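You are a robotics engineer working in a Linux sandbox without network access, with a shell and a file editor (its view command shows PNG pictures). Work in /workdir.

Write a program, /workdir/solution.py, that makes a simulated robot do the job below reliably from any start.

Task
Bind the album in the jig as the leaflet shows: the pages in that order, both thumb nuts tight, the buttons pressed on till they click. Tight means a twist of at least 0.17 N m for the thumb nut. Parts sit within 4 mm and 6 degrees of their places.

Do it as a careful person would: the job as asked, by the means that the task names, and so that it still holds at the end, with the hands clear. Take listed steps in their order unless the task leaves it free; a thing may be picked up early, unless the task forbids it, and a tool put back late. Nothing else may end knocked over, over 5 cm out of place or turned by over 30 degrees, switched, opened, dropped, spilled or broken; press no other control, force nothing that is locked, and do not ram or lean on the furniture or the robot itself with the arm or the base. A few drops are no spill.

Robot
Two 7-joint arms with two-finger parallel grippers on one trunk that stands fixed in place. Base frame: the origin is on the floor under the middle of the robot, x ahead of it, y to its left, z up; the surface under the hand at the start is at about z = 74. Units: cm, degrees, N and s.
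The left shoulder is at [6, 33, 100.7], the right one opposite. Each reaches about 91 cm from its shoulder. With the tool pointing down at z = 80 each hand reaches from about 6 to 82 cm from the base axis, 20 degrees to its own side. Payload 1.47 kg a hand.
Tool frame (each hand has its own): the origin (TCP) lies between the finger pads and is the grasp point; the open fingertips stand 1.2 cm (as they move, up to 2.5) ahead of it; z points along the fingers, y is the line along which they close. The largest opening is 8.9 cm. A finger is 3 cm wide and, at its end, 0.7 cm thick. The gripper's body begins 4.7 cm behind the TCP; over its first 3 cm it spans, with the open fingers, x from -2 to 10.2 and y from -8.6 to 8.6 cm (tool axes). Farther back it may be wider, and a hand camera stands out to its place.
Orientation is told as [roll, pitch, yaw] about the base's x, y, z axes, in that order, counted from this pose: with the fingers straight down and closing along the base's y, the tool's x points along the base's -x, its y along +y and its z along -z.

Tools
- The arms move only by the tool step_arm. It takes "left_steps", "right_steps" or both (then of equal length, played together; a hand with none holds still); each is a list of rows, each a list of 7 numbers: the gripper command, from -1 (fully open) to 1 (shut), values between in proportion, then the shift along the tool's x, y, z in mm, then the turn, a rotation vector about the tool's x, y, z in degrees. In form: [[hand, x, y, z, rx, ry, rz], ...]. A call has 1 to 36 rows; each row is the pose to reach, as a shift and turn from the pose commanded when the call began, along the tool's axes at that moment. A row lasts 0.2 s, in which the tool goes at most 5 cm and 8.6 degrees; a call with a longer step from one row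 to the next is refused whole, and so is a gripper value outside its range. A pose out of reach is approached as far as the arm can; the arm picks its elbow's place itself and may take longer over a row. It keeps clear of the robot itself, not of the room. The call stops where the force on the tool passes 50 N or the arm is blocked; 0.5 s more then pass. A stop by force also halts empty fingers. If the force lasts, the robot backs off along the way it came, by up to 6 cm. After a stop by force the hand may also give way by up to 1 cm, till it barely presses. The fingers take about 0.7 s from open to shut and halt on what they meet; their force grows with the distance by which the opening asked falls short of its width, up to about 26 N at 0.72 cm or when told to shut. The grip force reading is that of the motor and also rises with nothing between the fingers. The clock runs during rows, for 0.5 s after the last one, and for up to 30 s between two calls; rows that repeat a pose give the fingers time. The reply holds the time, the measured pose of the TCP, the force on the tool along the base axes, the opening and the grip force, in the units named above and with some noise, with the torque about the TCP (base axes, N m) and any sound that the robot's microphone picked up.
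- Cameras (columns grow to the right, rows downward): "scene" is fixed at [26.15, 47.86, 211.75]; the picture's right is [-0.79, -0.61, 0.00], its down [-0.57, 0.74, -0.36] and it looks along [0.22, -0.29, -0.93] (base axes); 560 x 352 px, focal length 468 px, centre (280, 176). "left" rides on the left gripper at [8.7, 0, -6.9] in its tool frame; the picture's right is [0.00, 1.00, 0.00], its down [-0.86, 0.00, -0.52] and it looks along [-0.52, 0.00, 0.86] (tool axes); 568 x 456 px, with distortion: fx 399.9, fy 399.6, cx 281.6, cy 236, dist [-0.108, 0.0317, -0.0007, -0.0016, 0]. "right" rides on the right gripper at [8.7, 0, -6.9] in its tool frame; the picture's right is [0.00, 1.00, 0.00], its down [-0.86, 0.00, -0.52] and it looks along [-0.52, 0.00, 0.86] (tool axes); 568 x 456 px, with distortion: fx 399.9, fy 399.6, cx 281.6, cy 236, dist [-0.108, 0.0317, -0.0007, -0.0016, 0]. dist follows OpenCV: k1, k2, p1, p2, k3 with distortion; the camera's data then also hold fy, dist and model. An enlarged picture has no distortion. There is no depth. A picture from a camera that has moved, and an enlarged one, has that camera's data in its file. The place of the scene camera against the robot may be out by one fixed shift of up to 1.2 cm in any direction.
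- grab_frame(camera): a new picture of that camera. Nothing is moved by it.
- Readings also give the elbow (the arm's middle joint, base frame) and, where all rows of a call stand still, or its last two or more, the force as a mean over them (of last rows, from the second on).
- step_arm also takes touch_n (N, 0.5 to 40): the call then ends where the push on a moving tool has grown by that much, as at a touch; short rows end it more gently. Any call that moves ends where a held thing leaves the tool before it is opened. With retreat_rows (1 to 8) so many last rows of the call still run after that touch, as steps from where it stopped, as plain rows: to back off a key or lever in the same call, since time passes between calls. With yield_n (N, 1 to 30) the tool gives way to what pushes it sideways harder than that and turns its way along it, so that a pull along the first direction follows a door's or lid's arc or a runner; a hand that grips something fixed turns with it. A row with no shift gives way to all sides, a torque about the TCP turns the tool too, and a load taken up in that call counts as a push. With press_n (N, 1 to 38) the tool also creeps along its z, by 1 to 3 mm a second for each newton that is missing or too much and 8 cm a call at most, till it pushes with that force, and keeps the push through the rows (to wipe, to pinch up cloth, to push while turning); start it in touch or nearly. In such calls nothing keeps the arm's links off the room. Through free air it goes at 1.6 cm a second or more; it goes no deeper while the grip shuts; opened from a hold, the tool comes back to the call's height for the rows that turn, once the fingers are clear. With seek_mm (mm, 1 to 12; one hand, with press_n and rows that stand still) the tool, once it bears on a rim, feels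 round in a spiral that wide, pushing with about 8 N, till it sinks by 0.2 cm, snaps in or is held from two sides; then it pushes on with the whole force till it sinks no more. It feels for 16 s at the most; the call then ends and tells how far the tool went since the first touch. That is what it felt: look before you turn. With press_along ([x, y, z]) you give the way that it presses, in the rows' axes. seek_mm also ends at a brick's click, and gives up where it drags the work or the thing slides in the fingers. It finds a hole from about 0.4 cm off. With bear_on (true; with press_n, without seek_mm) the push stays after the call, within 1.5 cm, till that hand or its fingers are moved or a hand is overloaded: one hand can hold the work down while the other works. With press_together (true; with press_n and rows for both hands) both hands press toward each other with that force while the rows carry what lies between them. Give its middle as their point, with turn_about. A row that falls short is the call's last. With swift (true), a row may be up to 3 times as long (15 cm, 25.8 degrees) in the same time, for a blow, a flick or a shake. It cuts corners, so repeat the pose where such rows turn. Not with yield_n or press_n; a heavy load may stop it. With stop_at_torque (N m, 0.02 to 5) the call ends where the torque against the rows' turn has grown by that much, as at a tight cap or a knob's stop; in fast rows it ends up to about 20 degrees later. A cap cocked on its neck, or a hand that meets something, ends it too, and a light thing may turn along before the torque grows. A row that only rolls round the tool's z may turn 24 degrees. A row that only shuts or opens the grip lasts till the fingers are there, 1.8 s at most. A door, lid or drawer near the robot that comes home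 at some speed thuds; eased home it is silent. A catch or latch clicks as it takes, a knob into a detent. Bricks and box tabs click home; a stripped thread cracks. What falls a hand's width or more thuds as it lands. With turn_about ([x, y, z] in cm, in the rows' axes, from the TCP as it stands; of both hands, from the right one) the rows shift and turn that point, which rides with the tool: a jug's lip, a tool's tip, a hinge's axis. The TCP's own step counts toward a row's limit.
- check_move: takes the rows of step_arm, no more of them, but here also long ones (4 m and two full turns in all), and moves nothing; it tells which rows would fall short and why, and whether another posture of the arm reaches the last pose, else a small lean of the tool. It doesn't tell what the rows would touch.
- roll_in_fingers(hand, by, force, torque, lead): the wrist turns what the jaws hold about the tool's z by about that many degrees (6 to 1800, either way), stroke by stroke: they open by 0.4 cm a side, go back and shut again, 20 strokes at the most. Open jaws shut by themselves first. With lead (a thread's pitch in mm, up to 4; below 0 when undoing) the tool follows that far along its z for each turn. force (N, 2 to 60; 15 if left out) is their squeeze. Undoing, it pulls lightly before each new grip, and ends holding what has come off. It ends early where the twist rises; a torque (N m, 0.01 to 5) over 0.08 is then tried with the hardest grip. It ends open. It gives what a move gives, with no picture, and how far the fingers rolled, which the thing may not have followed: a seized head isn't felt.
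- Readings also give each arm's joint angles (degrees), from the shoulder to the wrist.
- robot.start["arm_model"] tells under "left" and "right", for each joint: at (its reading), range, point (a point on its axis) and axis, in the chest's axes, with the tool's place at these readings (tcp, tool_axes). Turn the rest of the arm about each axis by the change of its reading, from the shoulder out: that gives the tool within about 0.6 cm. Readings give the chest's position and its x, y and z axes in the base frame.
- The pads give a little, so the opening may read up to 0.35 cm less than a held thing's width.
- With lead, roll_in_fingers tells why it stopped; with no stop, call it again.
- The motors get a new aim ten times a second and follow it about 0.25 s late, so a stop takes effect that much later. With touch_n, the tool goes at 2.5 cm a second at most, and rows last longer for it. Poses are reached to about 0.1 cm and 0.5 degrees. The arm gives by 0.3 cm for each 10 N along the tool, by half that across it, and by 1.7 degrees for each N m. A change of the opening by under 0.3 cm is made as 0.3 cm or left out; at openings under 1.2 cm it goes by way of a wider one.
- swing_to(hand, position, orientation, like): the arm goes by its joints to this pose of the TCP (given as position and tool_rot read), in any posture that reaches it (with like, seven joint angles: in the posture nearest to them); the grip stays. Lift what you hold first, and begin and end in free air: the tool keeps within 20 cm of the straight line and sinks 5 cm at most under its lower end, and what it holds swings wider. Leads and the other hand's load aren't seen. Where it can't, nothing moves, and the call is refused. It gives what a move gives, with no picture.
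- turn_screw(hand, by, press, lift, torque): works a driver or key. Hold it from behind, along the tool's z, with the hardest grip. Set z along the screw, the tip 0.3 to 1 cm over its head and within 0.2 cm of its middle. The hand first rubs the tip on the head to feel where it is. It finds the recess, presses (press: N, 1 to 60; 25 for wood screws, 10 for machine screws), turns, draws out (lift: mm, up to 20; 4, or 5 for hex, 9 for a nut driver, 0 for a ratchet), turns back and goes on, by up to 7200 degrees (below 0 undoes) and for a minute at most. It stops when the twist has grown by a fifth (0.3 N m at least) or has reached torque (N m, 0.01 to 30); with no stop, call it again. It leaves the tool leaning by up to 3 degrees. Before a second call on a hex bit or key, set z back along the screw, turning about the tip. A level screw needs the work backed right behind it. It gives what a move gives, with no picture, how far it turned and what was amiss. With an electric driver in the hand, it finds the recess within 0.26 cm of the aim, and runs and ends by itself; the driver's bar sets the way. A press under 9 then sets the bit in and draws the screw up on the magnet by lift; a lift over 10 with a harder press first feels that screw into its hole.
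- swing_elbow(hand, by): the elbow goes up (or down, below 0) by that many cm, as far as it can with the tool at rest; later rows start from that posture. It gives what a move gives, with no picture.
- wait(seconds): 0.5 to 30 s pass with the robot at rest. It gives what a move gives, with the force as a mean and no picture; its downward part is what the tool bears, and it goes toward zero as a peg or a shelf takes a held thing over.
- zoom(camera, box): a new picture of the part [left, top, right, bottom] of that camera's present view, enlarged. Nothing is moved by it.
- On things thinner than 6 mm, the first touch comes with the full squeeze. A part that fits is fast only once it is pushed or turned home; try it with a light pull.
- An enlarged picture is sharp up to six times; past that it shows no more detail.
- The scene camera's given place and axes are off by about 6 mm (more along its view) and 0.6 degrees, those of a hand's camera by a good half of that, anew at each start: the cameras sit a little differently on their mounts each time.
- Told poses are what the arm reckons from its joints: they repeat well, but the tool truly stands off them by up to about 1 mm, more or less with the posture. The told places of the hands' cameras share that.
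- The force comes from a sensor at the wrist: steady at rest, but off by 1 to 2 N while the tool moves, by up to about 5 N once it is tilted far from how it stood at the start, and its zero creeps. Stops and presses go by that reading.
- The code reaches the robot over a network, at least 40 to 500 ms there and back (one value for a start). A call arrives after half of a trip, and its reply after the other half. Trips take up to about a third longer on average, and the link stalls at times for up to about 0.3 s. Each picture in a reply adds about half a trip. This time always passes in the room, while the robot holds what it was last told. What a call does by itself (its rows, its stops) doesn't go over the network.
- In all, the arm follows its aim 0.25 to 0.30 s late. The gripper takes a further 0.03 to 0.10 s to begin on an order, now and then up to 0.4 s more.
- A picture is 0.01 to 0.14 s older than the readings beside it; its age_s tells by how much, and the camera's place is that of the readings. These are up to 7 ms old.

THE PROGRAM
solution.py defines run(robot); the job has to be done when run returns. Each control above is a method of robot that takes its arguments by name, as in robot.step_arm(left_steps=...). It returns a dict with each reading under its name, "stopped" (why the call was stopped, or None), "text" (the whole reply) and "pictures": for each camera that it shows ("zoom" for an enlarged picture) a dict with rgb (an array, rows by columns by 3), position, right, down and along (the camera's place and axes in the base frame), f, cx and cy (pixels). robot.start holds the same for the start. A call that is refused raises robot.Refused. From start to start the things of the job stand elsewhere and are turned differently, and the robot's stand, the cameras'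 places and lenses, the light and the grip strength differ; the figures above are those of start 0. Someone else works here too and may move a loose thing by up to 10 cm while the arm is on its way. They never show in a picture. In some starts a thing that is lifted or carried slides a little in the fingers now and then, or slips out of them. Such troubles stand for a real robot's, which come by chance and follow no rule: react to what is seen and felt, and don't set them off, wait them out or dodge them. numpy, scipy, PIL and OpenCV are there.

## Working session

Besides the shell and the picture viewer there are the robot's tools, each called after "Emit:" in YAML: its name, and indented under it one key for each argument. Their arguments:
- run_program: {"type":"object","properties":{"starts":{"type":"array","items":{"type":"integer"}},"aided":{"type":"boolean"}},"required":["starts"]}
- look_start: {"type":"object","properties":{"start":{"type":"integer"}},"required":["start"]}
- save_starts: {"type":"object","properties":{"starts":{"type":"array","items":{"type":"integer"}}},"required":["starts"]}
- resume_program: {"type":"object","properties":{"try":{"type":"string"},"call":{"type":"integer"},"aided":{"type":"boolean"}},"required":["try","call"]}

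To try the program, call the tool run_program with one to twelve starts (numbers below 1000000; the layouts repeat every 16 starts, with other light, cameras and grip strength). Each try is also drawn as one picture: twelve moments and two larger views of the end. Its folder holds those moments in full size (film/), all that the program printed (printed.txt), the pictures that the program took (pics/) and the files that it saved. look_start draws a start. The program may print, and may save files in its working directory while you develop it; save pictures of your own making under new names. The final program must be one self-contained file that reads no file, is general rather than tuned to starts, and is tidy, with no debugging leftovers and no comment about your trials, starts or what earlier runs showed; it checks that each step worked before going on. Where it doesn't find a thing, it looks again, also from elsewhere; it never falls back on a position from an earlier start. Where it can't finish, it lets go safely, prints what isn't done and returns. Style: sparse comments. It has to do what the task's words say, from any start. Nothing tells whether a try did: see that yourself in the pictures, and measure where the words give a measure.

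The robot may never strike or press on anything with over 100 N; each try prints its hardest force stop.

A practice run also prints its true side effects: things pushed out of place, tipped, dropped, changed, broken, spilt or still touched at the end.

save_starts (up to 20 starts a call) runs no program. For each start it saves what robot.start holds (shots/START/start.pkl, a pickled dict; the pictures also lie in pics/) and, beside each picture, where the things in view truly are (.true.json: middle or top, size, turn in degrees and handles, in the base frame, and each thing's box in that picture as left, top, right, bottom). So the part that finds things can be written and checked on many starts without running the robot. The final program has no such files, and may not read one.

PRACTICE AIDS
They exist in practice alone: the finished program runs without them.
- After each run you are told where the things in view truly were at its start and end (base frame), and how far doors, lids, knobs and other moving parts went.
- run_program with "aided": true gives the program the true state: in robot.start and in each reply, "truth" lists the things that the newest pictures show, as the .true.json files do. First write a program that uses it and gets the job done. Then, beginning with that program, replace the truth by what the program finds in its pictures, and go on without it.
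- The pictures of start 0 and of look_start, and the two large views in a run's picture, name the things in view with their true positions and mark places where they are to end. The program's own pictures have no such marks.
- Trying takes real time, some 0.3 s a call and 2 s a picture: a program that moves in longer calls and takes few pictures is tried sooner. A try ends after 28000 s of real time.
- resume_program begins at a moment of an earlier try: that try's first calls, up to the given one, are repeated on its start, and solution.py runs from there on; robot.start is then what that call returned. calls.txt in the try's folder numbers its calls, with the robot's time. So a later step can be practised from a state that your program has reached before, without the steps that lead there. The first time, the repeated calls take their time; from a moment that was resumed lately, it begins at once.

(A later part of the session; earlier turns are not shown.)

View /workdir/tmp/last_check2.png

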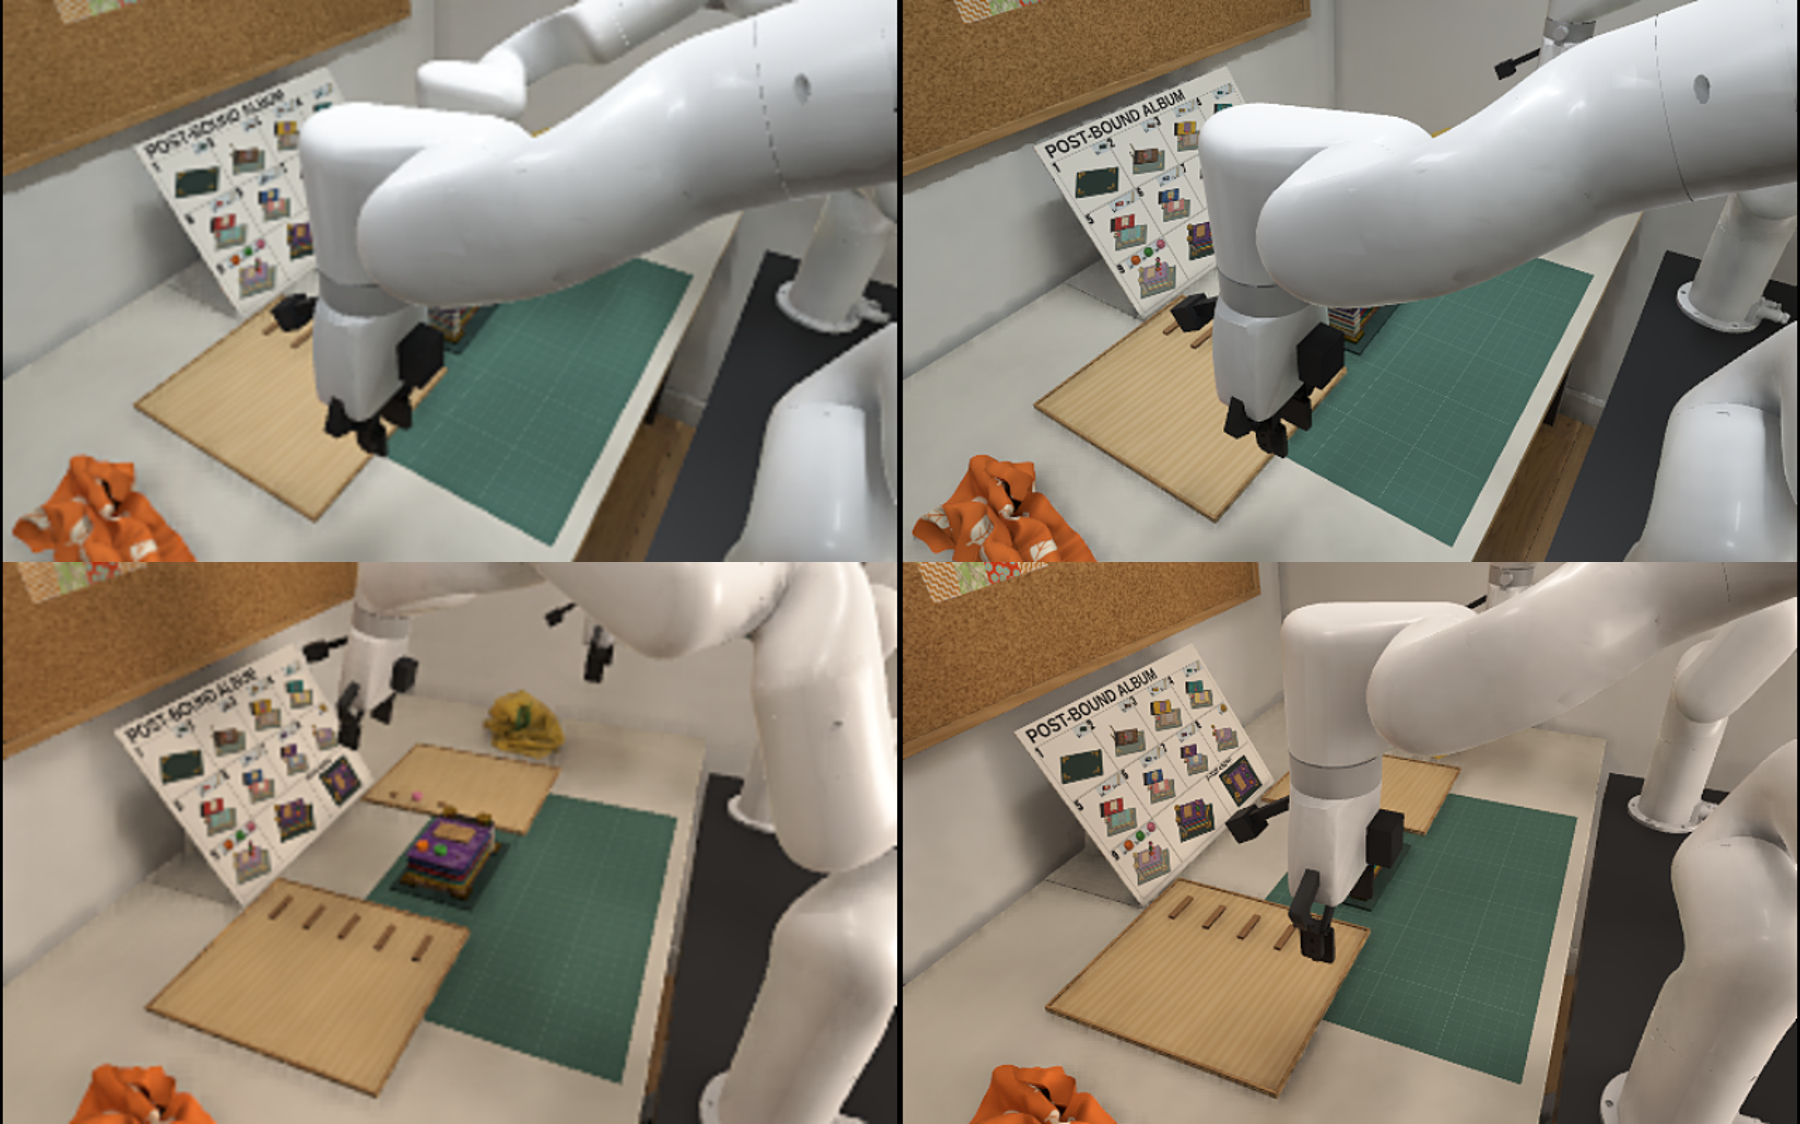

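```bash
cd /workdir; for d in runs/044_start*; do n=$(wc -l < $d/calls.txt); echo "$d calls=$n printed=$(wc -c < $d/printed.txt) rolls_at: $(grep roll_in_fingers $d/calls.txt | cut -d' ' -f1 | tr '\n' ' ')"; done; sed -n 1395,1480p solution.py
```

```text
runs/044_start183 calls=399 printed=0 rolls_at: 283 286 289 306 309 312 319 325 
runs/044_start187 calls=410 printed=124 rolls_at: 289 292 295 324 327 330 337 343 
runs/044_start193 calls=408 printed=0 rolls_at: 285 288 291 308 311 314 321 327 
runs/044_start194 calls=469 printed=0 rolls_at: 297 300 303 331 334 337 344 350 458 464 
runs/044_start195 calls=475 printed=0 rolls_at: 338 341 344 361 364 367 374 380 
runs/044_start196 calls=434 printed=0 rolls_at: 305 308 311 340 343 346 353 359 
runs/044_start197 calls=393 printed=0 rolls_at: 282 285 288 317 320 323 330 336 
runs/044_start198 calls=445 printed=0 rolls_at: 301 304 307 334 337 340 347 353 
runs/044_start199 calls=394 printed=0 rolls_at: 276 279 282 299 302 305 312 318 
runs/044_start200 calls=421 printed=0 rolls_at: 322 325 328 345 348 351 358 364 
runs/044_start201 calls=428 printed=0 rolls_at: 293 296 299 316 319 322 329 335 
runs/044_start202 calls=459 printed=0 rolls_at: 273 276 279 307 310 313 320 326 
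        self.arm.hover(T, 0.8)
        return self.arm.sink(T, -0.4, [0.4, 0.1, -0.2])

    def press_held(self, T):
        """Presses the button on at T, or else where it sinks deeper round T. Without a click it is left there."""
        arm, lowest, deepest = self.arm, np.inf, T
        rings = [(0.17, a) for a in range(0, 360, 60)] + [(0.3, a) for a in range(30, 360, 60)]
        for spot in [T] + [T @ shift(*turn(z=a)[:2, 0] * radius) for radius, a in rings]:
            height = self.set_on(spot)
            if height < lowest - 0.14:
                arm.press(20)
                if arm.clicked:
                    return
                lowest, deepest, self.jolted = height, spot, True
                # A press leaves the arm's aim well under the hand; it is found again in free air.
                arm.rise(3)
                arm.catch_up()
        self.set_on(deepest)

    def press_on(self, seat):
        arm, cover = self.arm, shift(z=self.stack - FRONT.thickness)
        self.find_album(self.peek(seat, 2.5, 4), FRONT, cover, [0.3, 0.3, 0.1, 1, 1, 1], (0, -2, 2, -4, 4))
        arm.clicked = False
        self.press_held(self.over_seat(seat))
        if arm.clicked:
            return self.release()
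        self.check(seat)
        if self.touch_top(self.spot):
            arm.press(26)
        arm.rise(6.5)
        if not arm.clicked:
            raise Amiss

    def fit_part(self):
        neat = self.take()
        arm, part = self.arm, self.part
        if not (part is NUT and self.on_seat(arm.pose @ arm.hold, 0.4, 1.0)):
            arm.rise(1.5)
            if part is not part.proper:
                self.turn_up()
                raise Amiss
            if not (neat and seats_in_reach(arm, self.anchor, part, self.seats)):
                raise Amiss
        way = {BACK: self.lay_back, NUT: self.screw_on}.get(part, self.press_on if part in BUTTONS else self.thread)
        way(handiest(arm, self.anchor, part, self.seats))

    def install(self, part, seats):
        """Tries until the part is on one of its seats."""
        self.begin(part, seats)
        if part is NUT and self.swapped and self.places[NUT]:
            self.spot = self.places[NUT].pop()
        for self.tries in range(18):
            try:
                if self.arm.held:
                    self.put_down()
                    if self.adrift:
                        self.find_jig()
                else:
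                    self.part, self.spot = self.search(part, self.spot)
                if not (part.period and self.seated(self.spot)):
                    self.fit_part()
            except Slipped:
                print('The %s slipped out of the fingers and is taken anew.' % part.name)
                self.spot = self.arm.pose @ self.arm.hold
            except (Amiss, Blocked, self.robot.Refused):
                continue
            else:
                if part is BACK:
                    self.anchor = self.album = flat(*self.spot[:2, 3], self.anchor[2, 3], yaw_of(self.spot))
                self.fitted.append((part, self.anchor @ seats[0]))
                return
        raise Stuck('the %s could not be fitted' % part.name)

    def clear_off(self):
        if self.arm is not None:
            with suppress(Slipped, Blocked, self.robot.Refused):
                if self.arm.held:
                    self.put_down()
            with suppress(Slipped, Blocked, self.robot.Refused):
                if self.arm.held:
                    self.arm.sink(self.arm.aim, self.table + 2 - self.arm.aim[2, 3], [])
                    self.release()
                self.park(self.arm)


def run(robot):
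```

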